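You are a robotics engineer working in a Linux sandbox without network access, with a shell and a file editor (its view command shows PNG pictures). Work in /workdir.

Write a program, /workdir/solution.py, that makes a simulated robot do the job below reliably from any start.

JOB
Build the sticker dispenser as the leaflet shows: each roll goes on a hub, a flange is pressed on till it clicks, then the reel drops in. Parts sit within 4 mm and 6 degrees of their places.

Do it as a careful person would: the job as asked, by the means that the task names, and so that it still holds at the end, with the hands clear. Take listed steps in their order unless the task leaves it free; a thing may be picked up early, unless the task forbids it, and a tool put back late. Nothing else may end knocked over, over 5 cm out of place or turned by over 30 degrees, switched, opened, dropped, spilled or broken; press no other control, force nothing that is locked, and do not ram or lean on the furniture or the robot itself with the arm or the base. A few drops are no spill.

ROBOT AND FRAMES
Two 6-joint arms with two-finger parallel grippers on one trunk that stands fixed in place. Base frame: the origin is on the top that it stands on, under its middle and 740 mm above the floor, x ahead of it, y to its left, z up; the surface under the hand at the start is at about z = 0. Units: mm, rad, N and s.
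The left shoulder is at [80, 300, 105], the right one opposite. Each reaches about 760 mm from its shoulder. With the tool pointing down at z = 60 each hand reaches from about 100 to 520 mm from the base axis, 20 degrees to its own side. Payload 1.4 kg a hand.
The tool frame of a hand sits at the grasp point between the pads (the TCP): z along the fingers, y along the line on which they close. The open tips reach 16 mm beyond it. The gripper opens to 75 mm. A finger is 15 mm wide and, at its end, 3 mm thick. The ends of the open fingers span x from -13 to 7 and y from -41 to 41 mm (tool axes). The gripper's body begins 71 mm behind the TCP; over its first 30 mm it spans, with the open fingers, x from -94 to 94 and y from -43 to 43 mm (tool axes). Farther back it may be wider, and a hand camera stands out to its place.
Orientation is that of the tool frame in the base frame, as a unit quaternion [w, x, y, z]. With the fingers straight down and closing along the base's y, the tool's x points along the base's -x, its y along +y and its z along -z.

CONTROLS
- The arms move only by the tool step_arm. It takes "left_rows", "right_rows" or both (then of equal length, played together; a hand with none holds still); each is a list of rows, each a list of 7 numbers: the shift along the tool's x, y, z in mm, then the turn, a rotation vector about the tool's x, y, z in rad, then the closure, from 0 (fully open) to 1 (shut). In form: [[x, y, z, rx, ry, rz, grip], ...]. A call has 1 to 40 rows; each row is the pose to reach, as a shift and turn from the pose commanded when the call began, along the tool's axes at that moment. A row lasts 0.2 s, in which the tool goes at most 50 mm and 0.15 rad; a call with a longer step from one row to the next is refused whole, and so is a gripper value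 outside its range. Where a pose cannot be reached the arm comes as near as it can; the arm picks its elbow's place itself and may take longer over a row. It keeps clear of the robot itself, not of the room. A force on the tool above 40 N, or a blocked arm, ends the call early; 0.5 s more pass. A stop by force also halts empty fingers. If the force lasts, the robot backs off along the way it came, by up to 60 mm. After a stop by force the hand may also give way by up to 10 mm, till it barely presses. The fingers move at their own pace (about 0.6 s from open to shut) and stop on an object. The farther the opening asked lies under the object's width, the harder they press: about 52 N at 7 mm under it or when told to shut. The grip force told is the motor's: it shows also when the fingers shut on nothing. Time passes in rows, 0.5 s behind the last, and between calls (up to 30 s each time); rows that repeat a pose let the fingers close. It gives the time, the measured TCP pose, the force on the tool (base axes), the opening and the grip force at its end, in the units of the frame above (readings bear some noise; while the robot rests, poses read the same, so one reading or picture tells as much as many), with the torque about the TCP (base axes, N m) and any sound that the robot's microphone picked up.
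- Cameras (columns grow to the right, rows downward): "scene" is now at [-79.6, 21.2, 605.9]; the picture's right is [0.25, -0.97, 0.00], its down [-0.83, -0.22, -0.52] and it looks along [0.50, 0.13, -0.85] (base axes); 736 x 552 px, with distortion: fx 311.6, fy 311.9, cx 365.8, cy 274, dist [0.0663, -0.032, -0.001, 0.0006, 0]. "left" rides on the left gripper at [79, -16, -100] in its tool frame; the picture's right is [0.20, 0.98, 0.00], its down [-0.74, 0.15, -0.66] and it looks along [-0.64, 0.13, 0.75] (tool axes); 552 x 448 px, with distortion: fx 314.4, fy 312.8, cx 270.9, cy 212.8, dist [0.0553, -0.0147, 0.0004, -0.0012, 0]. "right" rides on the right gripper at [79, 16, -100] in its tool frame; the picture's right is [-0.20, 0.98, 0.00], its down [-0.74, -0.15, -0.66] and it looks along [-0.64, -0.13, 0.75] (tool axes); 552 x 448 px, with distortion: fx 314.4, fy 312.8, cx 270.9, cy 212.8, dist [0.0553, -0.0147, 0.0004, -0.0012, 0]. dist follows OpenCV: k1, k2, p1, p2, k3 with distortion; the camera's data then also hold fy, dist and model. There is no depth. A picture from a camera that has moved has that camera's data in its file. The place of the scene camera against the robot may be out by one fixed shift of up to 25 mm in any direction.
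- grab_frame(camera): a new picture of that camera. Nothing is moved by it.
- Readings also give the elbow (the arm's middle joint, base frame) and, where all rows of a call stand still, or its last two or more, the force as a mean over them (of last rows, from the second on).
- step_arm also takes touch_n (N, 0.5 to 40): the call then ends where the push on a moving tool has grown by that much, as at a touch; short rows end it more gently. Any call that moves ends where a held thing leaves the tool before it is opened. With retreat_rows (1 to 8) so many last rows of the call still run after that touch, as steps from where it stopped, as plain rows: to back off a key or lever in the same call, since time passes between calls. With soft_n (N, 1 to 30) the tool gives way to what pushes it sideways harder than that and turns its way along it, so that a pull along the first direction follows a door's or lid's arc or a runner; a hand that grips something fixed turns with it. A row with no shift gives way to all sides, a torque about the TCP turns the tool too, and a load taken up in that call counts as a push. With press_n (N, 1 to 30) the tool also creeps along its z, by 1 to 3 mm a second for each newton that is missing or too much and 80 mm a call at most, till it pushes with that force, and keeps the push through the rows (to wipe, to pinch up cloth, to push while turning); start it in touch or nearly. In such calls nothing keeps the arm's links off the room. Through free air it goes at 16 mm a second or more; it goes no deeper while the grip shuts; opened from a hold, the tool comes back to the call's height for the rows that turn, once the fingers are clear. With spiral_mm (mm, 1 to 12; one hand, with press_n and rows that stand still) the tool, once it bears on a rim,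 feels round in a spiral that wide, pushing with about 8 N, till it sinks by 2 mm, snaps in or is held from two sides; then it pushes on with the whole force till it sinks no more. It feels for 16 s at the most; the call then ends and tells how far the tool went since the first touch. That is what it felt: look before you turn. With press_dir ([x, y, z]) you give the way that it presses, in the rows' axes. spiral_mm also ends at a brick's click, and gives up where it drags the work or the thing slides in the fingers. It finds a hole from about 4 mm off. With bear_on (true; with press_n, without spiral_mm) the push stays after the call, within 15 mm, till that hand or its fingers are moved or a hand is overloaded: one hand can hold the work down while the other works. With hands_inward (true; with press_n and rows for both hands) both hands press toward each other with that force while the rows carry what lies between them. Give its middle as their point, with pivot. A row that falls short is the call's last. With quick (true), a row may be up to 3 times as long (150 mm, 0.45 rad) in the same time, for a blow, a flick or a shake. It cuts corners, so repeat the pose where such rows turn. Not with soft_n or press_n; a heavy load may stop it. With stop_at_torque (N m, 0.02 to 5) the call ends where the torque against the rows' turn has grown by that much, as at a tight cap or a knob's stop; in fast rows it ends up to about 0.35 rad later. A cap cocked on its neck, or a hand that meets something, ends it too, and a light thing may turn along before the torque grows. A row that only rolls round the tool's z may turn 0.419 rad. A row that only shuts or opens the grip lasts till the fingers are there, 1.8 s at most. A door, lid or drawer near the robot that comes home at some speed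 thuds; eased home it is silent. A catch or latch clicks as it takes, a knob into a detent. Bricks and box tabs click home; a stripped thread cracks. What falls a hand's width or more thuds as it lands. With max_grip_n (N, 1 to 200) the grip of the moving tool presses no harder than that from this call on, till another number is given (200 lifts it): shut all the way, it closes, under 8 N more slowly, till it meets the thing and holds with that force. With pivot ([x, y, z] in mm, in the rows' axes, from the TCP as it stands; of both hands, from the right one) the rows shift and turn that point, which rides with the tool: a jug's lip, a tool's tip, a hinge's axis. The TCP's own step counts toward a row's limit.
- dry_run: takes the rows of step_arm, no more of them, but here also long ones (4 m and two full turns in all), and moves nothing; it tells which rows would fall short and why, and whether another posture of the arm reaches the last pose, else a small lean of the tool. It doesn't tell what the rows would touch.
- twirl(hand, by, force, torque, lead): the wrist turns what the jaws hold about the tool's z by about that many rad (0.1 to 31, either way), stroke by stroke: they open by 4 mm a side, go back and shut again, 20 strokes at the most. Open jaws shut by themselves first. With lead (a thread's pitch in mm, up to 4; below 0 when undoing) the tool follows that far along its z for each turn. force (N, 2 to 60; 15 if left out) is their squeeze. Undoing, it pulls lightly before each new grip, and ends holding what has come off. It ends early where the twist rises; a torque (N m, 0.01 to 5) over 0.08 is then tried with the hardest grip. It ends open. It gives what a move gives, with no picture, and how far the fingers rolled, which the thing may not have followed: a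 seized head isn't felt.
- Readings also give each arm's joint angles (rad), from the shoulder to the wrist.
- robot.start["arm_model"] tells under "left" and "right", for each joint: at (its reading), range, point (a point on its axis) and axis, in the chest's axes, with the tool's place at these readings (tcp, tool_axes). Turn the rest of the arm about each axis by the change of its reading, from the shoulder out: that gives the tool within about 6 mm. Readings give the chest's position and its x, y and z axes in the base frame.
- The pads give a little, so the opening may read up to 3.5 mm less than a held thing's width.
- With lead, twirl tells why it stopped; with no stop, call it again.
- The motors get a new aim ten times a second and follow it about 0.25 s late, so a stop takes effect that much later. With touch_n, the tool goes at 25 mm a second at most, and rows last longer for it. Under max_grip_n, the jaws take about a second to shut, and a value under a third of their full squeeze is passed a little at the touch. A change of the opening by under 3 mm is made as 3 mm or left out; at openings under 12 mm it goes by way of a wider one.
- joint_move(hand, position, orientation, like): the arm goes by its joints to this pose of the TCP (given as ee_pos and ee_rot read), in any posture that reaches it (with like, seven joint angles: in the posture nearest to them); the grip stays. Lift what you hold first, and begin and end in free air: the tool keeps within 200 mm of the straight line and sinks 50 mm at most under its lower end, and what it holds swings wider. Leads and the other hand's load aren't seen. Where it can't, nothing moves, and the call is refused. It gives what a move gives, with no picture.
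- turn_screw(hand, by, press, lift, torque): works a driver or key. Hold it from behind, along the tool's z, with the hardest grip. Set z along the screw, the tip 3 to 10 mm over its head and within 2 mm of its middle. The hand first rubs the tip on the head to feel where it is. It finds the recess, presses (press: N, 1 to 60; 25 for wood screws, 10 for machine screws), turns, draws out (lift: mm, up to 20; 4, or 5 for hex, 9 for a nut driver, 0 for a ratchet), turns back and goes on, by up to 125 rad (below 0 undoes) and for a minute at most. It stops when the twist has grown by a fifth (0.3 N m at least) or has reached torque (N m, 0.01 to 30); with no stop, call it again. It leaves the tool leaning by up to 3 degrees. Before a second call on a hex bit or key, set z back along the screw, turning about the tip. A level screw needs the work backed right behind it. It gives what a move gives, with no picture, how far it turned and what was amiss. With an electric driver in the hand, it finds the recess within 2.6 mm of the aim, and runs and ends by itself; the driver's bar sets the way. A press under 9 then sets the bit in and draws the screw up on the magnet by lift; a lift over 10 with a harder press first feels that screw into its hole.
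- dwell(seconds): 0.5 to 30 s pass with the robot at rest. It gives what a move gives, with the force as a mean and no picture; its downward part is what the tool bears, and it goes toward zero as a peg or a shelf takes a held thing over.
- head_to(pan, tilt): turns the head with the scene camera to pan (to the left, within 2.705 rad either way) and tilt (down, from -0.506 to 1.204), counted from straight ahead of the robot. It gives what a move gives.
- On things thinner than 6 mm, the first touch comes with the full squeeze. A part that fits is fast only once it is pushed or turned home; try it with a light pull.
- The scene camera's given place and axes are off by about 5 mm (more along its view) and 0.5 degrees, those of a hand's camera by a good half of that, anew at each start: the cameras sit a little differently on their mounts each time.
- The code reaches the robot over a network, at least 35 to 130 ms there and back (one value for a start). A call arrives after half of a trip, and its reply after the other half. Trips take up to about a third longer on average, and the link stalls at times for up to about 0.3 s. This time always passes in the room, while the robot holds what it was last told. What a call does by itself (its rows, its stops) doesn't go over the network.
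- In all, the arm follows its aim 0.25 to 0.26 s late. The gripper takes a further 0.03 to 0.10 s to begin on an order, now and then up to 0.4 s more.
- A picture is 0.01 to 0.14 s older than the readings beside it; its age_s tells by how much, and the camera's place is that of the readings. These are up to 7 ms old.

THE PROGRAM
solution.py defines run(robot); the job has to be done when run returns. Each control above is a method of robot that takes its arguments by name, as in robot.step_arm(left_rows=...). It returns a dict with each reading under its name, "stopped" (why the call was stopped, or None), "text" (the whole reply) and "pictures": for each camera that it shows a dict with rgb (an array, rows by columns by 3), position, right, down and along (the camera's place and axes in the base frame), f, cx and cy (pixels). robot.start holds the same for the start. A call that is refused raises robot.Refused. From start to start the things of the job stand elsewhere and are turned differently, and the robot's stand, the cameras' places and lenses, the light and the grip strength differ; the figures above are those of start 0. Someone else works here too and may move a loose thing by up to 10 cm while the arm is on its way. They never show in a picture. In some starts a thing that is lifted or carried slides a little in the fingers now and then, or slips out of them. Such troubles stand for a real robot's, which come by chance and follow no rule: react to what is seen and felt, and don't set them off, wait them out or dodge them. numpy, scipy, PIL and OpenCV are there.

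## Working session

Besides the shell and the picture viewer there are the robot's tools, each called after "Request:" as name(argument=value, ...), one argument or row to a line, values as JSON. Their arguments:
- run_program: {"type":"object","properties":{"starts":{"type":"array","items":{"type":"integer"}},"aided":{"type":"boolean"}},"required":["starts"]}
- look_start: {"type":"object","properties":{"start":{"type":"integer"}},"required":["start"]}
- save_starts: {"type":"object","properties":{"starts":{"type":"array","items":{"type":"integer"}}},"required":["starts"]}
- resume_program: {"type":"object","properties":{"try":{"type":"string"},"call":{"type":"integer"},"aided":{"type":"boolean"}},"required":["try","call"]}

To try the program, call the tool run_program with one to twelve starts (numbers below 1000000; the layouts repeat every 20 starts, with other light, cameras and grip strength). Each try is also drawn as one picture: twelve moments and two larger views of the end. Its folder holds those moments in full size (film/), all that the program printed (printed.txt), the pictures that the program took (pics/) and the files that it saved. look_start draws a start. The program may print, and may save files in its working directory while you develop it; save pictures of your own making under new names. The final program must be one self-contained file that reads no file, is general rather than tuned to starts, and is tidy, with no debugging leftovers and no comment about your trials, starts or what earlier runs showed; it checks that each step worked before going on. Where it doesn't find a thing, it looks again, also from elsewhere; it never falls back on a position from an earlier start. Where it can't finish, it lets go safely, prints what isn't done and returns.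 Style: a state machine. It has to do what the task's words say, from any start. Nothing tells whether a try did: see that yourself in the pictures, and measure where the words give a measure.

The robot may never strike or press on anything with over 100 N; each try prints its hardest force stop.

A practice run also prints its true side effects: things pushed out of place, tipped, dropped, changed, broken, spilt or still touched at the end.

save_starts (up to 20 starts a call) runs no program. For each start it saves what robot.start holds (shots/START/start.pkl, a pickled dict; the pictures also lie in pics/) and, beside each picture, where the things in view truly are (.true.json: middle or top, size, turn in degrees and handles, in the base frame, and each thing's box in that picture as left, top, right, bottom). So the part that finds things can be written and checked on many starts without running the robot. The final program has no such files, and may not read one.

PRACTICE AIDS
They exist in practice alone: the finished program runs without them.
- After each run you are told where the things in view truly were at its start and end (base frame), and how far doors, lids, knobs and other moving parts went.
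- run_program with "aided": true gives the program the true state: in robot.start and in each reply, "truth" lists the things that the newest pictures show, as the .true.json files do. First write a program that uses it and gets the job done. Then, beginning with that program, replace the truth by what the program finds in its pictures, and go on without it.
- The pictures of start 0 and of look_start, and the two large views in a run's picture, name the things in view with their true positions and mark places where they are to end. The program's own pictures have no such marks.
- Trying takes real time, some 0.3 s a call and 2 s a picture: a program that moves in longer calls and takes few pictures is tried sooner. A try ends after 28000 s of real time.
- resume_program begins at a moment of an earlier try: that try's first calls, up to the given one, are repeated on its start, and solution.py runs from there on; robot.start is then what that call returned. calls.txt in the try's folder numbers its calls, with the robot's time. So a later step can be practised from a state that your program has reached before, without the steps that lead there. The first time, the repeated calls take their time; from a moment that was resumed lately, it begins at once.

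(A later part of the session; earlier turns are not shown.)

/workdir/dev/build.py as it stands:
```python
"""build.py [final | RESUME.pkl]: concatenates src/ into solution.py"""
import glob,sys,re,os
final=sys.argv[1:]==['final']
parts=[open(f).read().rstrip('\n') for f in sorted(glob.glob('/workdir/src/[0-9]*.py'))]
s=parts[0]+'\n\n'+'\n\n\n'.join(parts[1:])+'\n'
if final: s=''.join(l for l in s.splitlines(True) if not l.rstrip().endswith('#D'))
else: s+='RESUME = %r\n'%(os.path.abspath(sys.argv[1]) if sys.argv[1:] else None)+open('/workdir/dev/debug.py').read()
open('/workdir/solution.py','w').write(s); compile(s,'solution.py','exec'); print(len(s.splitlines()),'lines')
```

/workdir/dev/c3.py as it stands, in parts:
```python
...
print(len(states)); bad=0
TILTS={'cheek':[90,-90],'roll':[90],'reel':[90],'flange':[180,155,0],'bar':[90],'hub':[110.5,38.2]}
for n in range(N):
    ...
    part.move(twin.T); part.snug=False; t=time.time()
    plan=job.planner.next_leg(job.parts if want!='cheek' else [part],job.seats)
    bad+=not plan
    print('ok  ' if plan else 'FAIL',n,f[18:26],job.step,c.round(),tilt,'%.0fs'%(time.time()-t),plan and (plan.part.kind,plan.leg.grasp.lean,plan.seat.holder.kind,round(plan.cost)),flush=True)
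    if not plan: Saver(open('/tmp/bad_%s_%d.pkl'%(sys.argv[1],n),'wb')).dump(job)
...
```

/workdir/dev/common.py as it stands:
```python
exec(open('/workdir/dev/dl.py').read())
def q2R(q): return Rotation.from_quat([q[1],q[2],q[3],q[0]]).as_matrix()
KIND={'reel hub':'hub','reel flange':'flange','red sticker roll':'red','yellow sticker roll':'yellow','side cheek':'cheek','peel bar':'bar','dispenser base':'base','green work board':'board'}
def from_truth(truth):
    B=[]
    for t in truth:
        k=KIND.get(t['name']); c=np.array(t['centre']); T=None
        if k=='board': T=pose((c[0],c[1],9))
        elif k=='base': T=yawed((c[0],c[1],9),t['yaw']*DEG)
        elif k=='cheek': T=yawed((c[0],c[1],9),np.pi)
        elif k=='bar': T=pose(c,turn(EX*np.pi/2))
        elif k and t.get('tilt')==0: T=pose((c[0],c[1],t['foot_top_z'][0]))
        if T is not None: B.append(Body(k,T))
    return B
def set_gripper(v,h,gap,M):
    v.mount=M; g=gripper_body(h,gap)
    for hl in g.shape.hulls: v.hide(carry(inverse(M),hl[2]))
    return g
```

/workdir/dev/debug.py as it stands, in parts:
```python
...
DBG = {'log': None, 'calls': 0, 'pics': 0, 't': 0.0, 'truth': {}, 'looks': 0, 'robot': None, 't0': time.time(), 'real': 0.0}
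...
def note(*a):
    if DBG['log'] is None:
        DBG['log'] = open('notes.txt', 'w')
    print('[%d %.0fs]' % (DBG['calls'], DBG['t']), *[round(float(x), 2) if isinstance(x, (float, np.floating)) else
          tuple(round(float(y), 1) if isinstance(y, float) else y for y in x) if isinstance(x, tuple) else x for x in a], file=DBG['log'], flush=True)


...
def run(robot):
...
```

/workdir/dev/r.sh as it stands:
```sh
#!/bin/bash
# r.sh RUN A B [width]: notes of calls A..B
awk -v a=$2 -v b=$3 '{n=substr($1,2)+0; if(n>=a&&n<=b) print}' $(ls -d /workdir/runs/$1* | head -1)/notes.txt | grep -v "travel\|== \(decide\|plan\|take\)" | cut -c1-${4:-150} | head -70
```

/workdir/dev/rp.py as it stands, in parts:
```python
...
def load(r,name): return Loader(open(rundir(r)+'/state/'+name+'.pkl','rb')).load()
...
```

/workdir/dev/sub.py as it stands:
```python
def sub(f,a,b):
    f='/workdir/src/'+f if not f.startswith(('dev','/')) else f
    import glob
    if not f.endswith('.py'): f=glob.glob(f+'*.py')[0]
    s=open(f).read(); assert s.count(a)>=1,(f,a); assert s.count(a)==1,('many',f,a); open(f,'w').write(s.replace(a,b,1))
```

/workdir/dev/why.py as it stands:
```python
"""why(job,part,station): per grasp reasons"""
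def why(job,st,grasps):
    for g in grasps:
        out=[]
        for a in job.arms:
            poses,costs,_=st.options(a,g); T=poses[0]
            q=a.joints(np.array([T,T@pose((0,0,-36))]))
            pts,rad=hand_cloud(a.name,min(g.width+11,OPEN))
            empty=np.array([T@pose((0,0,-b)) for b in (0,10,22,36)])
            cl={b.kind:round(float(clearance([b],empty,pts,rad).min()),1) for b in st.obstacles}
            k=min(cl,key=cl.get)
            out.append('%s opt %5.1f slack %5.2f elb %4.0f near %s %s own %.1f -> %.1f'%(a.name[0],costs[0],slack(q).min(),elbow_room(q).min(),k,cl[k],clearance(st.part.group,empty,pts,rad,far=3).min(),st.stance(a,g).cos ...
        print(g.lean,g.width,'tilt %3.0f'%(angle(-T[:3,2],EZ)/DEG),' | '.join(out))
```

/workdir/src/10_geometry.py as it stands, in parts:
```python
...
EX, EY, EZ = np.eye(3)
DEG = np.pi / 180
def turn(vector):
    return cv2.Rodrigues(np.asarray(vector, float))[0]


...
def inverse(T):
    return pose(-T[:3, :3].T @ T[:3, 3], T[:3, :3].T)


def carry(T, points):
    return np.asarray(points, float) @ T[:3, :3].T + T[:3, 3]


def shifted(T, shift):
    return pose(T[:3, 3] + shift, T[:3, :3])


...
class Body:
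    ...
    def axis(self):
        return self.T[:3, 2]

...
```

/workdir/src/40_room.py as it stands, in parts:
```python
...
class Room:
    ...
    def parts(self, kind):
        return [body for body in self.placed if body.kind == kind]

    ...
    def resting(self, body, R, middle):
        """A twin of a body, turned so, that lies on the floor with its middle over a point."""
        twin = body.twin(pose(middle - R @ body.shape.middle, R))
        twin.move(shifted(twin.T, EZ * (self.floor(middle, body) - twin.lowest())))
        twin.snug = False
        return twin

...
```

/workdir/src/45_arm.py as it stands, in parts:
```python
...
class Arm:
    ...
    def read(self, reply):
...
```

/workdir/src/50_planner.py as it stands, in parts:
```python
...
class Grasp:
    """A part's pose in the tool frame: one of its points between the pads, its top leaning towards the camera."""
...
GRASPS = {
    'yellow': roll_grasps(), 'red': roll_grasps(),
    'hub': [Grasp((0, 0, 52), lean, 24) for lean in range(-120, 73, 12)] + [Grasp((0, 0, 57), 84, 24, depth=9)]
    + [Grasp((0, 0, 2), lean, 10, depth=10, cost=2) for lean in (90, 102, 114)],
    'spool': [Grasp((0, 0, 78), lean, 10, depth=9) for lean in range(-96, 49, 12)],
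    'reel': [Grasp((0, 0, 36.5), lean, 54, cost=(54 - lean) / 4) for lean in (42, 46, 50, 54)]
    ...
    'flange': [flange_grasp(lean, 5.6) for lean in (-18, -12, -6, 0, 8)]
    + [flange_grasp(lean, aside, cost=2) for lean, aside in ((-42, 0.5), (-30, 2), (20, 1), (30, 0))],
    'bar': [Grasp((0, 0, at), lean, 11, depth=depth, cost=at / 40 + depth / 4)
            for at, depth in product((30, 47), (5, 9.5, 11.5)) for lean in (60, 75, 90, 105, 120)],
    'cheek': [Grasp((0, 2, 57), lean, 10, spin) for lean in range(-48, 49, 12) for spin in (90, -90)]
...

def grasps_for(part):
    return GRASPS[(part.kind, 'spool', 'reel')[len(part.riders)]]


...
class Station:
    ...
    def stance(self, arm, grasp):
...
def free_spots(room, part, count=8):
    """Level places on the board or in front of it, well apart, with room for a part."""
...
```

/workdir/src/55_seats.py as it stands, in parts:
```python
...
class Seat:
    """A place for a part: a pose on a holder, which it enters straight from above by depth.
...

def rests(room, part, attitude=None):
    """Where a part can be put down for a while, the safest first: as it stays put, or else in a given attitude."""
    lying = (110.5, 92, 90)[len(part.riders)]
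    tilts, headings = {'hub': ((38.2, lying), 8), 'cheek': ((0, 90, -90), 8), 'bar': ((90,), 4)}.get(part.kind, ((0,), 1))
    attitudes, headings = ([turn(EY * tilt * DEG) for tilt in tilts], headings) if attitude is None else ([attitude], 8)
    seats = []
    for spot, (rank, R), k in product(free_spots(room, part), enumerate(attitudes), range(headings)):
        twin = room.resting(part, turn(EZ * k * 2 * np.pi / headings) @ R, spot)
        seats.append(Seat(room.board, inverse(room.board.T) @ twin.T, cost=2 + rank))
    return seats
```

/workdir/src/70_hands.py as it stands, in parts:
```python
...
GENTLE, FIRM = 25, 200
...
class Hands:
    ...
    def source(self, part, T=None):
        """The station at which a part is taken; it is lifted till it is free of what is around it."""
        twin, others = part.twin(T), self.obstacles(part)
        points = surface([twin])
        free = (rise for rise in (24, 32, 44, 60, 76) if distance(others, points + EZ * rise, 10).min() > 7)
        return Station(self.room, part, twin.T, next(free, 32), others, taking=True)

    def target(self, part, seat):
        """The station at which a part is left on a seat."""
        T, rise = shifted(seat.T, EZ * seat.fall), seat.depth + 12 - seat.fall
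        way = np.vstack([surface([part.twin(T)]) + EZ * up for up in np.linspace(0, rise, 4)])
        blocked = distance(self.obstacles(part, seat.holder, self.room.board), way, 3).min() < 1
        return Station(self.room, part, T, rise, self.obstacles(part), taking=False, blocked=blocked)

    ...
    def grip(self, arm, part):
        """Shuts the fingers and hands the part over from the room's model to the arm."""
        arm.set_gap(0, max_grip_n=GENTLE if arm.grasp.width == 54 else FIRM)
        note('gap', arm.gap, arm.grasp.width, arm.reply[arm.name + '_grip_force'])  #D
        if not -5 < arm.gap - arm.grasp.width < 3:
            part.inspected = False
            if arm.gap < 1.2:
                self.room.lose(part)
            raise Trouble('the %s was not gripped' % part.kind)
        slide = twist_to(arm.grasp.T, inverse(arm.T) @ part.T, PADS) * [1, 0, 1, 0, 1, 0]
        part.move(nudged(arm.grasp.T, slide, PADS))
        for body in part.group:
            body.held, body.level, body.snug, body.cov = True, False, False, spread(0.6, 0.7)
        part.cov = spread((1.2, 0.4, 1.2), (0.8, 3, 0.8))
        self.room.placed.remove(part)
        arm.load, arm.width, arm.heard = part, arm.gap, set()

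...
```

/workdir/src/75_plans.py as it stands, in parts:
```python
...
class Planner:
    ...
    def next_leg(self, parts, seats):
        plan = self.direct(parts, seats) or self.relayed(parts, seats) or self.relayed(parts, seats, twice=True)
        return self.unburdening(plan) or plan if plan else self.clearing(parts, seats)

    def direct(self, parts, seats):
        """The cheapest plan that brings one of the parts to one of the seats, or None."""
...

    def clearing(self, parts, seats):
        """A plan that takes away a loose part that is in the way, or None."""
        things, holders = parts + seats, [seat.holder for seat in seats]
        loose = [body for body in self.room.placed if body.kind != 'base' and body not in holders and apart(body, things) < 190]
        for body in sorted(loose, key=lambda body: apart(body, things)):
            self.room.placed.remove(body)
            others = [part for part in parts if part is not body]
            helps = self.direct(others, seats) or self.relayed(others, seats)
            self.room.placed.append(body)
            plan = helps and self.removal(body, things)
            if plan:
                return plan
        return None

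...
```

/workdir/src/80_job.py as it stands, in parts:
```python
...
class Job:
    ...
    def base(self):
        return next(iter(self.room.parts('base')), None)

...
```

View /workdir/pics/a.png

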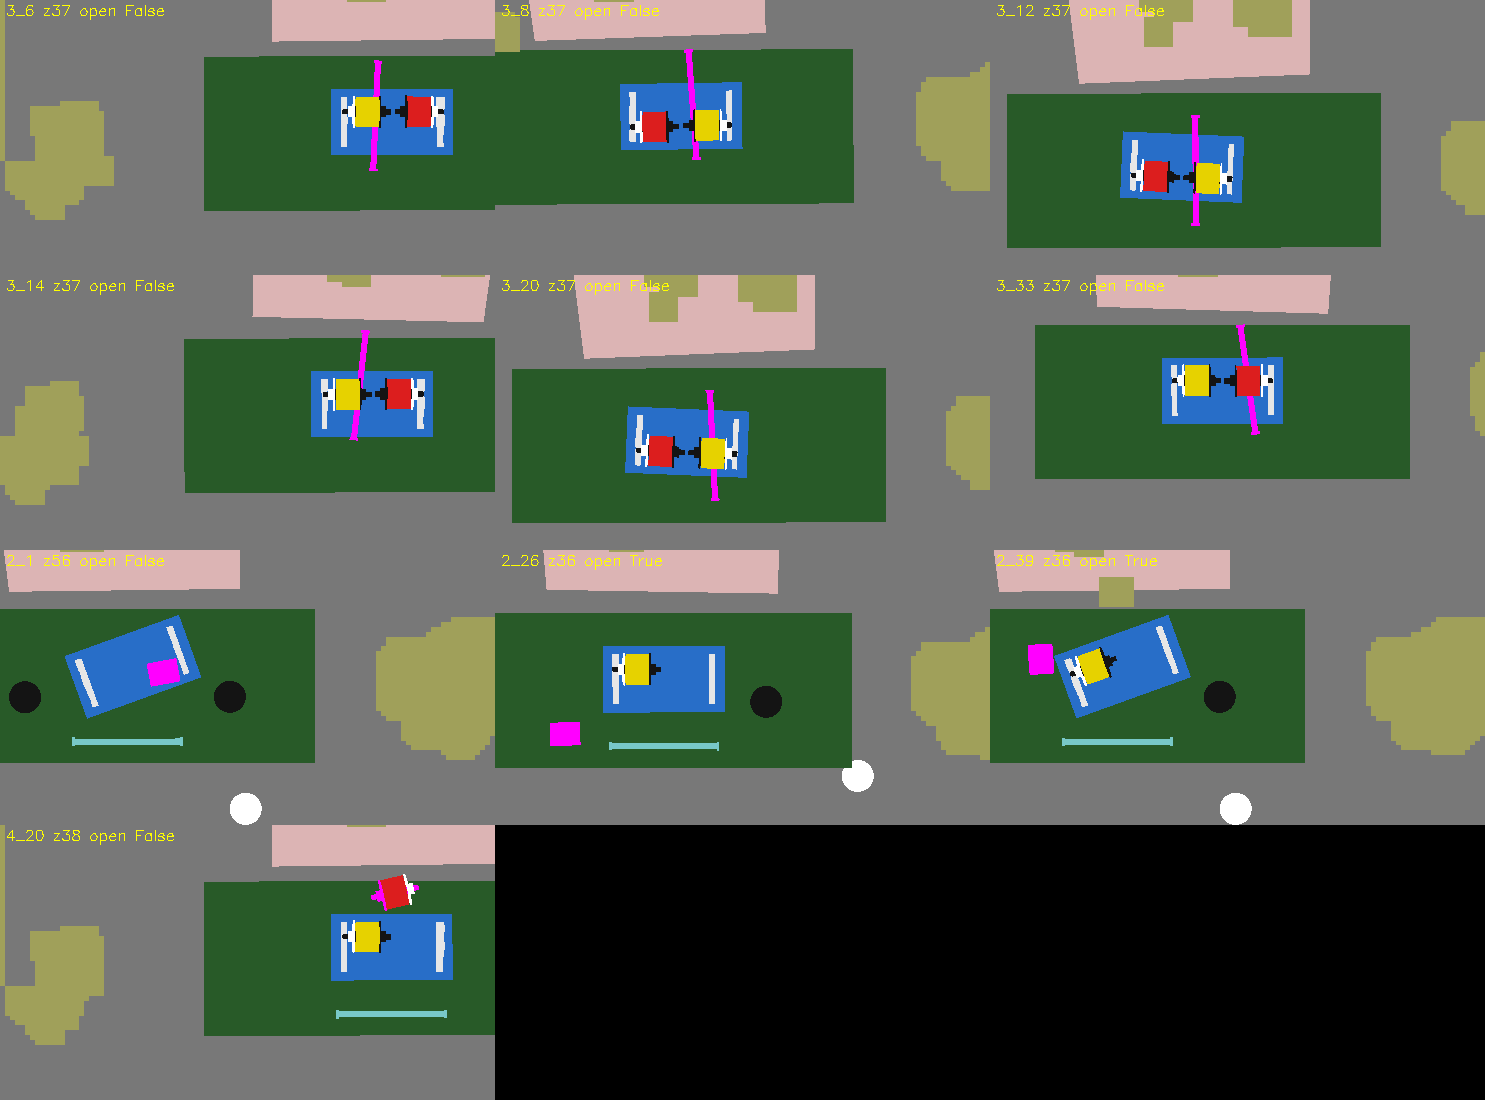

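```bash
cd /workdir; python3 - <<'E'
exec(open('/workdir/dev/sub.py').read())
s=open('src/55_seats.py').read(); i=s.index('def rests(')
s=s[:i]+'''# The tilts (degrees) in which a part is put down for a while, in how many headings, and at what cost.
RESTS = {'cheek': [(0, 8, 2), (90, 8, 3), (-90, 8, 3)], 'bar': [(90, 4, 2)], 'flange': [(0, 1, 2)],
         'yellow': [(0, 1, 2), (90, 4, 8)], 'red': [(0, 1, 2), (90, 4, 8)],
         'hub': [(38.2, 8, 2), (110.5, 8, 3)], 'spool': [(38.2, 8, 2), (92, 8, 3)], 'reel': [(38.2, 8, 2), (90, 8, 3)]}


def rests(room, part, attitude=None, up=0.0):
    """Where a part can be put down for a while: as it stays put, or else in a given attitude and so far up."""
    ways = [(turn(EY * tilt * DEG), count, cost) for tilt, count, cost in RESTS[stage_of(part)]]
    seats = []
    for spot, (R, count, cost) in product(free_spots(room, part), ways if attitude is None else [(attitude, 8, 2)]):
        for heading in np.arange(count) * 2 * np.pi / count:
            T = shifted(room.resting(part, turn(EZ * heading) @ R, spot).T, EZ * up)
            seats.append(Seat(room.board, inverse(room.board.T) @ T, cost=cost + 0.1 * up))
    return seats
'''
open('src/55_seats.py','w').write(s)
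sub('50',"""def grasps_for(part):
    return GRASPS[(part.kind, 'spool', 'reel')[len(part.riders)]]
""","""def stage_of(part):
    \"\"\"A hub is called a spool once it has its roll, and a reel with the flange on.\"\"\"
    return (part.kind, 'spool', 'reel')[len(part.riders)]


def grasps_for(part):
    return GRASPS[stage_of(part)]
""")
sub('50',"""((-42, 0.5), (-30, 2), (20, 1), (30, 0))],
""","""((-42, 0.5), (-30, 2), (20, 1), (30, 0))]
    + [Grasp((0, 0, 1.5), lean, 58, depth=12, cost=2) for lean in (-147, -135, -123, 114, 126, 138, 150)],
""")
sub('70',"GENTLE if arm.grasp.width == 54 else FIRM","GENTLE if arm.grasp.width > 50 else FIRM")
sub('75',"""if plan else self.clearing(parts, seats)
""","""if plan else self.toppling(parts) or self.clearing(parts, seats)
""")
sub('75',"""    def clearing(self""","""    def toppling(self, parts):
        \"\"\"A plan that turns an overturned flange well past its edge and lets it tip onto its face, or None.\"\"\"
        for part in [part for part in parts if part.kind == 'flange' and part.axis[2] < 0]:
            for tilt, up in ((65, 0), (70, 20), (70, 40), (75, 60)):
                plan = self.direct([part], rests(self.room, part, turn(EY * tilt * DEG), up))
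                if plan:
                    return plan
        return None

    def clearing(self""")
E
sed -i "s/'flange':\[180,155,0\]/'flange':[180,155]/; s/job.parts if want!='cheek' else \[part\]/[part]/; s/plan.seat.holder.kind,round/plan.seat.holder.kind,plan.seat.T[2,3].round(),round/" dev/c3.py
python3 dev/build.py; timeout 280 python3 dev/c3.py 2 40 roll > /tmp/c3a.txt 2>&1 & timeout 560 python3 dev/c3.py 5 30 flange > /tmp/c3b.txt 2>&1; wait; grep -v "^ok" /tmp/c3a.txt; cut -c1-8,30- /tmp/c3b.txt
```

```text
2641 lines
25
FAIL 1 start43/ the yellow roll [378. 152.   0.] 90 5s None
bad 1 of 40
24
ok   0 s the yellow roll [281.  59.   0.] 155 4s ('flange', 114, 'board', np.float64(35.0), 11)
ok   1 s the red roll [309. 347.   0.] 180 4s ('flange', 138, 'board', np.float64(76.0), 17)
ok   2 s the yellow roll [125. 420.   0.] 180 5s ('flange', -147, 'board', np.float64(76.0), 20)
ok   3 s the red roll [262. -71.   0.] 155 4s ('flange', 114, 'board', np.float64(35.0), 11)
ok   4 s the yellow roll [  93. -104.    0.] 180 3s ('flange', 138, 'board', np.float64(76.0), 17)
ok   5 s the yellow roll [ 206. -605.    0.] 155 4s ('flange', 114, 'board', np.float64(56.0), 14)
ok   6 s the red roll [231.  47.   0.] 155 5s ('flange', 114, 'board', np.float64(35.0), 11)
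ok   7 s the red roll [196. -87.   0.] 180 3s ('flange', 138, 'board', np.float64(76.0), 16)
ok   8 s the yellow roll [ 165. -555.    0.] 180 4s ('flange', 138, 'board', np.float64(97.0), 20)
ok   9 s the red roll [ 304. -123.    0.] 180 5s ('flange', 138, 'board', np.float64(76.0), 21)
ok   10 n the red roll [243. 259.   0.] 155 5s ('flange', -123, 'board', np.float64(56.0), 14)
ok   11 n the red roll [312. 100.   0.] 180 7s ('flange', 138, 'board', np.float64(76.0), 16)
ok   12 n the yellow roll [207. 414.   0.] 155 5s ('flange', -135, 'board', np.float64(56.0), 16)
ok   13 n the yellow roll [157. 451.   0.] 155 5s ('flange', -123, 'board', np.float64(56.0), 14)
ok   14 n the red roll [ 149. -147.    0.] 155 4s ('flange', 114, 'board', np.float64(35.0), 11)
ok   15 n the red roll [239. 318.   0.] 180 5s ('flange', 138, 'board', np.float64(76.0), 16)
ok   16 n the red roll [ 189. -203.    0.] 180 5s ('flange', 138, 'board', np.float64(76.0), 16)
ok   17 n the red roll [231.  40.   0.] 155 5s ('flange', 114, 'board', np.float64(35.0), 11)
FAIL 18 n the red roll [ 332. -217.    0.] 155 3s None
ok   19 n the red roll [167. 427.   0.] 155 5s ('flange', -123, 'board', np.float64(56.0), 15)
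FAIL 20 n the red roll [ 184. -299.    0.] 155 1s None
FAIL 21 n the red roll [ 356. -300.    0.] 155 3s None
ok   22 n the yellow roll [305. -79.   0.] 155 5s ('flange', 138, 'board', np.float64(76.0), 18)
ok   23 n the yellow roll [212.  28.   0.] 155 4s ('flange', 114, 'board', np.float64(35.0), 11)
ok   24 n the red roll [277. -75.   0.] 180 5s ('flange', 138, 'board', np.float64(76.0), 15)
ok   25 n the yellow roll [298. 406.   0.] 155 4s ('flange', -135, 'board', np.float64(56.0), 18)
ok   26 n the yellow roll [277. -15.   0.] 155 5s ('flange', 126, 'board', np.float64(56.0), 13)
ok   27 n the red roll [218. 286.   0.] 180 6s ('flange', 138, 'board', np.float64(76.0), 17)
ok   28 n the red roll [186.  92.   0.] 180 7s ('flange', 138, 'board', np.float64(76.0), 16)
ok   29 n the red roll [262.  99.   0.] 155 6s ('flange', -123, 'board', np.float64(56.0), 13)
bad 3 of
```

```bash
cd /workdir; cat dev/debug.py | sed -n 1,200p | cut -c1-200; ls runs/034_start55/state | grep "job_bring"; dev/r.sh 034_start55 0 400 140 | grep "PLAN\|REPLY"
```

```text
# ================================================================ development only
import pickle, time, sys, types, os, traceback
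np.set_printoptions(precision=1, suppress=True, linewidth=200)
DBG = {'log': None, 'calls': 0, 'pics': 0, 't': 0.0, 'truth': {}, 'looks': 0, 'robot': None, 't0': time.time(), 'real': 0.0}


DEFAULTS = {'heard': set()}


def note(*a):
    if DBG['log'] is None:
        DBG['log'] = open('notes.txt', 'w')
    print('[%d %.0fs]' % (DBG['calls'], DBG['t']), *[round(float(x), 2) if isinstance(x, (float, np.floating)) else
          tuple(round(float(y), 1) if isinstance(y, float) else y for y in x) if isinstance(x, tuple) else x for x in a], file=DBG['log'], flush=True)


class Spy:
    def __init__(self, robot):
        self.robot, self.start, self.Refused = robot, robot.start, robot.Refused
        self.replies = open('replies.pkl', 'wb')

    def __getattr__(self, name):
        def call(**kw):
            t = time.time()
            DBG['calls'] += 1
            try:
                r = getattr(self.robot, name)(**kw)
            except self.Refused as e:
                note('REFUSED', name, e)
                raise
            DBG['real'] += time.time() - t
            DBG['t'] = r.get('t', DBG['t'])
            if r.get('truth'):
                DBG['truth'] = r['truth']
            if DBG['calls'] > 700 + DBG.get('c0', 0):
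                raise SystemError('too many calls')
            DBG['pics'] += name == 'grab_frame'
            pickle.dump((name, kw, {k: v for k, v in r.items() if k != 'pictures'}), self.replies)
            odd = [l for l in r.get('text', '').splitlines() if not l.startswith(('t:', 'left_', 'right_', 'chest', 'head pan', 'left joints', 'right joints', 'stops so far'))]
            if name != 'grab_frame' and (r.get('stopped') or odd):
                note('REPLY', name, r.get('stopped'), ' / '.join(odd)[:200])
            return r
        return call


class Saver(pickle.Pickler):
    def persistent_id(self, o):
        if isinstance(o, Spy):
            return ('robot',)
        if isinstance(o, type) and globals().get(o.__name__) is o and o.__name__ not in ('Rotation', 'ConvexHull'):
            return ('class', o.__name__)
        if isinstance(o, Shape):
            for k, s in SHAPES.items():
                if s is o:
                    return ('shape', k)
        return None


class Loader(pickle.Unpickler):
    def persistent_load(self, p):
        return DBG['robot'] if p[0] == 'robot' else globals()[p[1]] if p[0] == 'class' else SHAPES[p[1]]


NAMES = {'cheek': 'side cheek', 'hub': 'reel hub', 'yellow': 'yellow sticker roll', 'red': 'red sticker roll', 'flange': 'reel flange', 'bar': 'peel bar'}


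def truth(room, part):
    """The part's true centre less the model's, both against the base, in the base's axes."""
    try:
        base = room.parts('base')[0]
        tb = next(t for t in DBG['truth'] if t['name'] == 'dispenser base')
        mine = carry(inverse(base.T), part.centre) - base.shape.middle
        R = turn(EZ * tb['yaw'] * DEG)
        all_ = [(np.array(t['centre']) - tb['centre']) @ R for t in DBG['truth'] if t['name'] == NAMES[part.kind]]
        best = min(all_, key=lambda p: np.linalg.norm(p - mine))
        return 'true %s err %s' % (best + base.shape.middle, best - mine)
    except Exception:
        return ''


def checkpoint(job):
    note('==', job.state, *[b.kind + '?' for b in job.room.missing], '(%.0f/%.0f)' % (DBG['real'], time.time() - DBG['t0']))
    os.makedirs('state', exist_ok=True)
    Saver(open('state/job_%s%04d.pkl' % (job.state, DBG['calls']), 'wb')).dump(job)


def _wrap():
    look, overview = Eyes.look, Eyes.overview

    def logged_look(self, arm):
        os.makedirs('state', exist_ok=True)
        Saver(open('state/look%04d.pkl' % (DBG['calls'] + 1), 'wb')).dump((self, arm, DBG['pics'] + 1))
        before, was = arm.T, {b: (b.T, b.inspected) for b in self.room.placed + [arm.load] * bool(arm.load)}
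        seen = look(self, arm)
        d = twist_to(before, arm.T, before[:3, 3])
        moved = ['%s%s%s' % (b.kind, '' if was[b][1] else '*', twist_to(was[b][0], b.T, b.centre)[:3].round(1)) for b in seen
                 if b in was and np.linalg.norm(twist_to(was[b][0], b.T, b.centre)[:3]) > 0.7]
        note('  look', DBG['pics'], arm.name[0], d[:3], d[3:] / DEG, ''.join(b.kind[0] if b.kind != 'bar' else 'B' for b in seen), *moved,
             *['NEW ' + b.kind for b in self.room.placed if b not in was], *['LOST ' + b.kind for b in was if b in self.room.missing])
        return seen

    def logged_overview(self, picture=None):
        os.makedirs('state', exist_ok=True)
        Saver(open('state/over%04d.pkl' % (DBG['calls'] + 1), 'wb')).dump((self, None, DBG['pics'] + 1))
        was = {b: b.T for b in self.room.placed}
        overview(self, picture)
        note('  overview', DBG['pics'], *['NEW %s%s' % (b.kind, b.centre.round()) for b in self.room.placed if b not in was],
             *['MOVED %s%s' % (b.kind, b.centre.round()) for b in self.room.placed if b in was and b.T is not was[b]],
             *['LOST ' + b.kind for b in was if b in self.room.missing])
    Eyes.look, Eyes.overview = logged_look, logged_overview


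def run(robot):
    _wrap()
    DBG['robot'] = Spy(robot)
    try:
        if RESUME:
            job = Loader(open(RESUME, 'rb')).load()
            DBG['calls'] = DBG['c0'] = int(RESUME[-8:-4])
            for arm in job.arms:
                for k, v in DEFAULTS.items():
                    arm.__dict__.setdefault(k, copy(v))
        else:
            job = Job(DBG['robot'])
        job.run()
    except Exception:
        note(traceback.format_exc())
        print(traceback.format_exc()[-900:])
    note('END real %.0f/%.0f' % (DBG['real'], time.time() - DBG['t0']))
    print('calls', DBG['calls'], 't', DBG['t'], 'real %.0f/%.0f' % (DBG['real'], time.time() - DBG['t0']))


Seat.catch = False
job_bring0025.pkl
job_bring0050.pkl
job_bring0072.pkl
job_bring0101.pkl
job_bring0124.pkl
job_bring0155.pkl
job_bring0193.pkl
job_bring0219.pkl
job_bring0243.pkl
job_bring0273.pkl
job_bring0302.pkl
job_bring0333.pkl
[17 38s] PLAN cheek 1 | cheek [383.4 300.7  48.5] left lean -12 cost 5.33 to [256.8  63.8  14.7] base
[40 79s] PLAN cheek 2 | cheek [389.  -99.4  48.4] right lean -12 cost 12.96 to [ 324.8 -170.3    9. ] board
[61 116s] PLAN cheek 2 | cheek [ 322.  -171.    48.7] left lean -36 cost 6.62 to [429.9  76.6  14.7] base
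```

```bash
cd /workdir; grep -n "PLAN\|REPLY" runs/034_start55/notes.txt | cut -c1-190; grep -n "no way" -B14 -A12 runs/034_start47/notes.txt | cut -c1-170
```

```text
18:[17 38s] PLAN cheek 1 | cheek [383.4 300.7  48.5] left lean -12 cost 5.33 to [256.8  63.8  14.7] base
47:[40 79s] PLAN cheek 2 | cheek [389.  -99.4  48.4] right lean -12 cost 12.96 to [ 324.8 -170.3    9. ] board
75:[61 116s] PLAN cheek 2 | cheek [ 322.  -171.    48.7] left lean -36 cost 6.62 to [429.9  76.6  14.7] base
109:[91 164s] PLAN the yellow roll | yellow [ 366.1 -269.1   23.3] right lean -12 cost 4.65 to [283.5 -85.8  33. ] hub
140:[115 213s] PLAN the flange on the yellow roll | flange [ 197.7 -185.8   15.4] right lean -6 cost 7.15 to [283.4 -85.9  77. ] hub
167:[140 244s] REPLY step_arm stopped in row 2 (right hand): the force on the tool passed its limit at 40 N (the readings are from after the stop); the commanded pose is now the measured one
176:[145 248s] PLAN the yellow reel | hub [283.4 -85.6  55. ] right lean 50 cost 9.18 to [339.3  88.   73.6] base
213:[180 298s] PLAN the hub for the red roll | hub [323.7 256.   53. ] left lean -12 cost 3.86 to [278.3 284.1  11. ] board
246:[210 338s] PLAN the red roll | red [298.2 472.7  20.5] left lean -12 cost 4.56 to [278.  283.9  33. ] hub
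276:[236 375s] PLAN the flange on the red roll | flange [236.  370.8  14.9] left lean -6 cost 7.52 to [278.2 284.   77. ] hub
299:[258 407s] REPLY step_arm None heard: snap
308:[263 412s] PLAN the red reel | hub [278.4 284.   55. ] left lean 50 cost 16.81 to [354.5 232.4  12. ] board
333:[287 444s] PLAN the red reel | hub [351.  204.9  46.3] left lean -90 cost 7.94 to [345.   88.2  73.6] base
367:[322 494s] PLAN the bar | bar [199.9  98.2  23.1] right lean 75 cost 10.18 to [345.7  40.1  48.4] base
350-[298 468s] == decide (513/707)
351-[299 468s]   overview 104
352-[299 468s] == check (514/709)
353-[299 468s] == verify (514/709)
354-[299 468s] travel left 2
355-[301 474s]   look 105 l [ 1.4  1.7 -0.3] [ 0.3 -0.3 -0. ] bhh hub*[-0.7 -0.8 -0. ] hub*[-0.5 -0.6 -0.2]
356-[301 474s] left hub True True [0.9 0.7] true [-46.7  18.   64.5] err [ 1.1  0.2 -0.2]
357-[301 474s] left hub True True [0.6 0.2] true [46.6 18.1 64.5] err [-0.2 -0.4 -0.4]
358-[301 474s] travel left 1
359-[303 477s]   look 106 l [-1.2  1.3 -1.6] [ 0.5  0.  -0.2] bhhB bar*[-5.3  3.6  0.3]
360-[303 477s] left bar True True [6.3 3.6] true [ -1.4 -30.2  39.5] err [-0.1 -0.2 -6.2]
361-[303 477s] == decide (521/721)
362-[304 477s]   overview 107
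363-[304 477s] == plan (522/723)
364:[304 477s] TROUBLE no way is found
365-[304 477s] == recover (522/743)
366-[305 496s] travel left 1
367-[307 500s]   overview 108
368-[307 500s] == decide (533/754)
369-[308 500s]   overview 109
370-[308 500s] == plan (534/756)
371-[308 500s] travel left 1
372-[310 520s]   look 110 l [-0.3 -0.1  0.1] [-0.1  0.   0.1] bB bar*[ 0.5  0.3 -6.1]
373-[310 520s] == decide (546/785)
374-[311 520s]   overview 111
375-[311 520s] == check (547/787)
376-[311 520s] == finish (547/787)
```

```bash
cd /workdir; python3 - <<'E'
exec(open('/workdir/dev/rp.py').read()); exec(open('/workdir/dev/why.py').read())
job=load('034_start47','job_plan0304'); part=job.parts[0]; print(part.centre,part.axis,carry(inverse(job.base.T),part.centre), job.base.T[:3,3],job.base.T[:3,1])
st=job.hands.source(part); print(st.rise)
for g in GRASPS['bar']:
    c=[st.stance(a,g).cost for a in job.arms]; t=[job.hands.target(part,s).stance(a,g).cost for s in job.seats for a in job.arms]
    if min(c+t)<99: print(g.lean,(inverse(g.T)@[0,0,0,1])[:3].round(),np.round(c,1),np.round(t,1))
E
grep -n "PLAN the bar" -A32 runs/034_start47/notes.txt | cut -c1-150 | grep -v "== "
```

```text
[427.9 110.9  54.6] [ 0.1  1.  -0.1] [ -1.2 -30.   45.7] [398.1 114.9   8.9] [-1.   0.1  0. ]
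32
75 [ 9.  0. 32.] [inf inf] [inf inf 6.3 inf]
75 [11.  0. 33.] [inf inf] [inf inf 3.9 inf]
75 [ 9.  0. 49.] [inf inf] [inf inf 6.4 inf]
75 [11.  0. 50.] [inf inf] [inf inf 3.9 inf]
327:[278 437s] PLAN the bar | bar [250.7 141.   22.8] left lean 75 cost 13.95 to [428.  112.2  48.4] base
329-[278 437s] travel left 2
330-[280 445s]   look 97 l [-0.4  1.1 -0.6] [ 0.3 -0.1  0.3] bB
331-[280 445s] take miss 36.0 [1.4 0.9 3.5] [-0.1 -0.3  0.4]
332-[282 448s] at grasp [ 0.4 -0.5  1.1]
333-[283 450s] gap 10.9 11 52.0
334-[285 451s]   look 98 l [-0.5 -0.5 -1. ] [ 0.2 -0.  -0. ] b
336-[285 451s] travel left 3
337-[287 456s]   look 99 l [-0.2 -0.5  0.1] [ 0.2 -0.1  0.1] b
338-[287 456s] bring [ 0.  0. -0.] [ 0.  -0.  -0.1]
339-[289 458s]   look 100 l [ 0.7  1.3 -0.1] [ 0.2 -0.1  0.2] b
341-[292 460s]   look 101 l [-0.1 -0.2 -0.1] [0.1 0.  0. ] b
342-[292 460s] align [ 0.1 -1.   1.2] -> [ 0.3 -0.7  1.3] [-0.3  0.  -0.1]
343-[294 463s]   look 102 l [0.3 0.1 0.4] [ 0.1 -0.1  0.1] b
344-[294 463s] entered 0 8.67 of 16 [-0.2 -0.5  0.2] spot [-0.   0.4  0. ] off [-0.9  0.3  0. ]
345-[295 464s] seated 7.47 [ 6.4 -2.3  1.3]
347-[298 468s]   look 103 l [-0.5 -1.4 -0.3] [ 0.   0.  -0.1] bB base[0.2 1.1 0. ] bar*[0.7 2.3 0.6]
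349-[298 468s] left bar True False [1.4 0.2] true [ -1.4 -30.2  39.5] err [-2.6  0.2 -0.6]
351-[299 468s]   overview 104
354-[299 468s] travel left 2
355-[301 474s]   look 105 l [ 1.4  1.7 -0.3] [ 0.3 -0.3 -0. ] bhh hub*[-0.7 -0.8 -0. ] hub*[-0.5 -0.6 -0.2]
356-[301 474s] left hub True True [0.9 0.7] true [-46.7  18.   64.5] err [ 1.1  0.2 -0.2]
357-[301 474s] left hub True True [0.6 0.2] true [46.6 18.1 64.5] err [-0.2 -0.4 -0.4]
358-[301 474s] travel left 1
359-[303 477s]   look 106 l [-1.2  1.3 -1.6] [ 0.5  0.  -0.2] bhhB bar*[-5.3  3.6  0.3]
```

```bash
cd /workdir; for r in runs/03[0-4]*; do f=$r/notes.txt; [ -f $f ] || continue; p=$(grep "PLAN the bar" $f | head -1 | awk '{print $(NF-1)}'); s=$(grep -A22 "PLAN the bar" $f | grep "seated" | head -1 | awk '{print $4}'); echo "${r#runs/} $s $(grep 'left bar' $f | head -1 | sed 's/.*true//')"; done | awk 'NF>3' | sed 's/err//' | column -c 200
```

```text
bash: column: command not found
```

```bash
cd /workdir; for r in runs/03[0-4]*; do f=$r/notes.txt; [ -f $f ] || continue; s=$(grep -A24 "PLAN the bar" $f | grep "seated" | head -1 | awk '{print $4}'); echo "${r#runs/} $s $(grep 'left bar' $f | head -1 | sed 's/.*true//; s/err.*//')"; done | awk 'NF>3' | sed 's/_start/:/' | paste - - - 
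```

```text
032:39 -0.56  [ -1.1 -30.9  39.5] 	032:41 -0.43  [  0.5 -30.   39.5] 	032:42 -0.18  [ -0.  -30.   39.5] 
032:43 1.17  [ -0.2 -29.7  39.5] 	032:44 0.85  [ -1.  -31.   39.5] 	032:45 -1.64  [ -1.  -31.   39.5] 
032:50 0.2  [ -0.7 -30.1  39.5] 	032:52 -0.77  [ -0.4 -31.1  39.5] 	032:53 0.53  [ -0.  -31.   39.5] 
032:54 -1.12  [ -0.  -31.   39.5] 	032:56 1.01  [  1.  -30.   39.5] 	032:58 0.21  [ -0.6 -31.   39.5] 
033:52 -0.1  [  1.6 -31.   39.5] 	034:40 1.01  [ -1.  -30.   39.5] 	034:46 1.84  [ -2.  -30.   39.5] 
034:47 7.47  [ -1.4 -30.2  39.5] 	034:49 -0.53  [ -0.  -31.   39.5] 	034:51 -1.38  [ -2.  -31.   39.5] 
034:55 -0.54  [  0.5 -29.1  39.5] 	034:57 -1.23  [ -0.5 -31.   39.5] 	034:61 2.95  [ -2.5 -30.   39.5] 
034:62 -0.04  [ -0.  -29.   39.5] 	034:72 -0.31  [  0.6 -30.   39.5] 	034:73 0.72  [ -0.  -31.   39.5] 
```

```bash
cd /workdir; python3 - <<'E'
exec(open('/workdir/dev/sub.py').read())
sub('dev/debug.py',"""        job.run()
    except""","""        exec(HOOK, {**globals(), 'job': job})
        job.run()
    except""")
sub('dev/build.py',"else: s+='RESUME = %r\\n'%(os.path.abspath(sys.argv[1]) if sys.argv[1:] else None)+","else: s+='HOOK = %r\\n'%(open(sys.argv[2]).read() if sys.argv[2:] else '')+'RESUME = %r\\n'%(os.path.abspath(sys.argv[1]) if sys.argv[1:] and sys.argv[1]!='-' else None)+")
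E
cat > dev/h_flip.py <<'E'
# test hook: flips the flanges first, stops once the flipped one is fitted
orig=job.planner.next_leg
def next_leg(parts,seats):
    if parts[0].kind=='flange' and not DBG.get('flipped'):
        for part in parts:
            for tilt,up in ((115,40),(115,60),(112,80),(115,100)):
                plan=part.axis[2]>0 and job.planner.direct([part],rests(job.room,part,turn(EY*tilt*DEG),up))
                if plan:
                    note('FLIP',tilt,up); return plan
        DBG['flipped']=True; job.effort.clear()
    return orig(parts,seats)
job.planner.next_leg=next_leg
E
ls runs/034_start55/state | grep "plan011\|decide011"; python3 dev/build.py runs/034_start55/state/job_decide0114.pkl dev/h_flip.py
```

```text
job_decide0114.pkl
job_plan0115.pkl
2643 lines
```

Request:
resume_program(
  try="034_start55",
  call=114,
  aided=true,
)

```text
start 55: the program ran to its end; ended at 213 s after 0 calls; force stops 0; side effects: none; picture: runs/036_start55/film.png
truly, at the start (base frame, mm): dispenser base middle [347.0, 50.0, 52.0], turned 3.0 degrees; side cheek middle [390.0, 280.0, 49.0], turned 180.0 degrees; reel hub middle [330.0, 236.0, 53.0], turned -139.0 degrees; yellow sticker roll middle [361.0, -285.0, 26.0], turned 104.0 degrees; side cheek middle [390.0, -120.0, 49.0], turned 180.0 degrees; reel hub middle [285.0, -105.0, 55.0], turned 90.0 degrees; red sticker roll middle [307.0, 452.0, 21.0], turned 8.0 degrees; peel bar middle [204.0, 80.0, 23.0], turned -90.0 degrees; reel flange middle [244.0, 352.0, 15.0], turned 90.0 degrees; reel flange middle [198.0, -204.0, 15.0], turned 45.0 degrees; yellow t-shirt middle [279.0, -478.0, 32.0], its own corners (two of the hem, then the upper outer ends) [[275.0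, -399.0, 1.0], [283.0, -471.0, 1.0], [181.0, -527.0, 1.0], [356.0, -423.0, 1.0]], the middle of its top edge [257.0, -562.0, 5.0], 20% lying open; green work board middle [305.0, 80.0, 12.0], turned -90.0 degrees; sticker dispenser leaflet middle [576.0, 71.0, 133.0], turned -91.0 degrees; duster middle [232.0, 645.0, 20.0], its own corners [[291.0, 668.0, 1.0], [351.0, 613.0, 24.0], [156.0, 598.0, 1.0], [232.0, 745.0, 1.0]], 23% lying open
truly, at the end (base frame, mm): dispenser base middle [347.0, 50.0, 52.0], turned 3.0 degrees; side cheek middle [260.0, 45.0, 55.0], turned 3.0 degrees; reel hub middle [330.0, 236.0, 53.0], turned -139.0 degrees; yellow sticker roll middle [284.0, -106.0, 54.0], turned -144.0 degrees; side cheek middle [434.0, 55.0, 55.0], turned 4.0 degrees; reel hub middle [285.0, -106.0, 55.0], turned 89.0 degrees; red sticker roll middle [307.0, 452.0, 21.0], turned 8.0 degrees; peel bar middle [204.0, 80.0, 23.0], turned -90.0 degrees; reel flange middle [244.0, 352.0, 15.0], turned 90.0 degrees; reel flange middle [198.0, -204.0, 15.0], turned 45.0 degrees; green work board middle [305.0, 80.0, 12.0], turned -90.0 degrees; sticker dispenser leaflet middle [576.0, 71.0, 133.0], turned -91.0 degrees; yellow t-shirt middle [279.0, -478.0, 32.0], its own corners (two of the hem, then the upper outer ends) [[275.0, -399.0, 1.0], [283.0, -471.0, 1.0], [181.0, -527.0, 1.0], [356.0, -423.0, 1.0]], the middle of its top edge [257.0, -562.0, 5.0], 20% lying open
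Traceback (most recent call last):
  File "solution.py", line 2635, in run
    job.run()
    ~~~~~~~^^
  File "solution.py", line 2244, in run
    checkpoint(self)  #D
    ~~~~~~~~~~^^^^^^
  File "solution.py", line 2593, in checkpoint
    Saver(open('state/job_%s%04d.pkl' % (job.state, DBG['calls']), 'wb')).dump(job)
    ~~~~~~~~~~~~~~~~~~~~~~~~~~~~~~~~~~~~~~~~~~~~~~~~~~~~~~~~~~~~~~~~~~~~~~~~~~^^^^^
_pickle.PicklingError: Can't pickle <function next_leg at 0x7f7f1b968e00>: import of module '<run_path>' failed

calls 114 t 0.0 real 0/187
```

```bash
cd /workdir; sed -i 's/^orig=job.planner.next_leg/orig=Planner.next_leg/; s/^def next_leg(parts,seats)/def next_leg(self,parts,seats)/; s/return orig(parts,seats)/return orig(self,parts,seats)/; s/^job.planner.next_leg=next_leg/Planner.next_leg=next_leg/' dev/h_flip.py; python3 dev/build.py runs/034_start55/state/job_decide0114.pkl dev/h_flip.py
```

```text
2643 lines
```

Request:
resume_program(
  try="034_start55",
  call=114,
  aided=true,
)

```text
start 55: the program ran to its end; ended at 477 s after 168 calls; force stops 0; side effects: none; picture: runs/037_start55/film.png
truly, at the start (base frame, mm): dispenser base middle [347.0, 50.0, 52.0], turned 3.0 degrees; side cheek middle [390.0, 280.0, 49.0], turned 180.0 degrees; reel hub middle [330.0, 236.0, 53.0], turned -139.0 degrees; yellow sticker roll middle [361.0, -285.0, 26.0], turned 104.0 degrees; side cheek middle [390.0, -120.0, 49.0], turned 180.0 degrees; reel hub middle [285.0, -105.0, 55.0], turned 90.0 degrees; red sticker roll middle [307.0, 452.0, 21.0], turned 8.0 degrees; peel bar middle [204.0, 80.0, 23.0], turned -90.0 degrees; reel flange middle [244.0, 352.0, 15.0], turned 90.0 degrees; reel flange middle [198.0, -204.0, 15.0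], turned 45.0 degrees; yellow t-shirt middle [279.0, -478.0, 32.0], its own corners (two of the hem, then the upper outer ends) [[275.0, -399.0, 1.0], [283.0, -471.0, 1.0], [181.0, -527.0, 1.0], [356.0, -423.0, 1.0]], the middle of its top edge [257.0, -562.0, 5.0], 20% lying open; green work board middle [305.0, 80.0, 12.0], turned -90.0 degrees; sticker dispenser leaflet middle [576.0, 71.0, 133.0], turned -91.0 degrees; duster middle [232.0, 645.0, 20.0], its own corners [[291.0, 668.0, 1.0], [351.0, 613.0, 24.0], [156.0, 598.0, 1.0], [232.0, 745.0, 1.0]], 23% lying open
truly, at the end (base frame, mm): dispenser base middle [347.0, 50.0, 52.0], turned 3.0 degrees; side cheek middle [260.0, 45.0, 55.0], turned 3.0 degrees; reel hub middle [330.0, 236.0, 53.0], turned -139.0 degrees; yellow sticker roll middle [284.0, -106.0, 54.0], turned -144.0 degrees; side cheek middle [434.0, 55.0, 55.0], turned 4.0 degrees; reel hub middle [285.0, -106.0, 55.0], turned 89.0 degrees; red sticker roll middle [307.0, 452.0, 21.0], turned 8.0 degrees; peel bar middle [204.0, 80.0, 23.0], turned -90.0 degrees; reel flange middle [333.0, -220.0, 15.0], turned 79.0 degrees; reel flange middle [360.0, 365.0, 15.0], turned 130.0 degrees; yellow t-shirt middle [273.0, -486.0, 31.0], its own corners (two of the hem, then the upper outer ends) [[274.0, -398.0, 1.0], [278.0, -475.0, 1.0], [178.0, -527.0, 1.0], [356.0, -424.0, 1.0]], the middle of its top edge [250.0, -569.0, 4.0], 22% lying open
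Trouble with the flange on the yellow roll: the left hand does not get to its place.
Trouble with the flange on the yellow roll: the left hand does not get to its place.
Trouble with the flange on the yellow roll: the left hand does not get to its place.
Trouble with the flange on the yellow roll: the left hand does not get to its place.
Trouble with the flange on the yellow roll: the left hand does not get to its place.
Trouble with the flange on the yellow roll: the left hand does not get to its place.
Trouble with the flange on the yellow roll: the left hand does not get to its place.
Trouble with the flange on the yellow roll: the left hand does not get to its place.
Trouble with the flange on the yellow roll: the left hand does not get to its place.
Not done: the flange on the yellow roll and the steps after it.
calls 282 t 476.7 real 366/400
```

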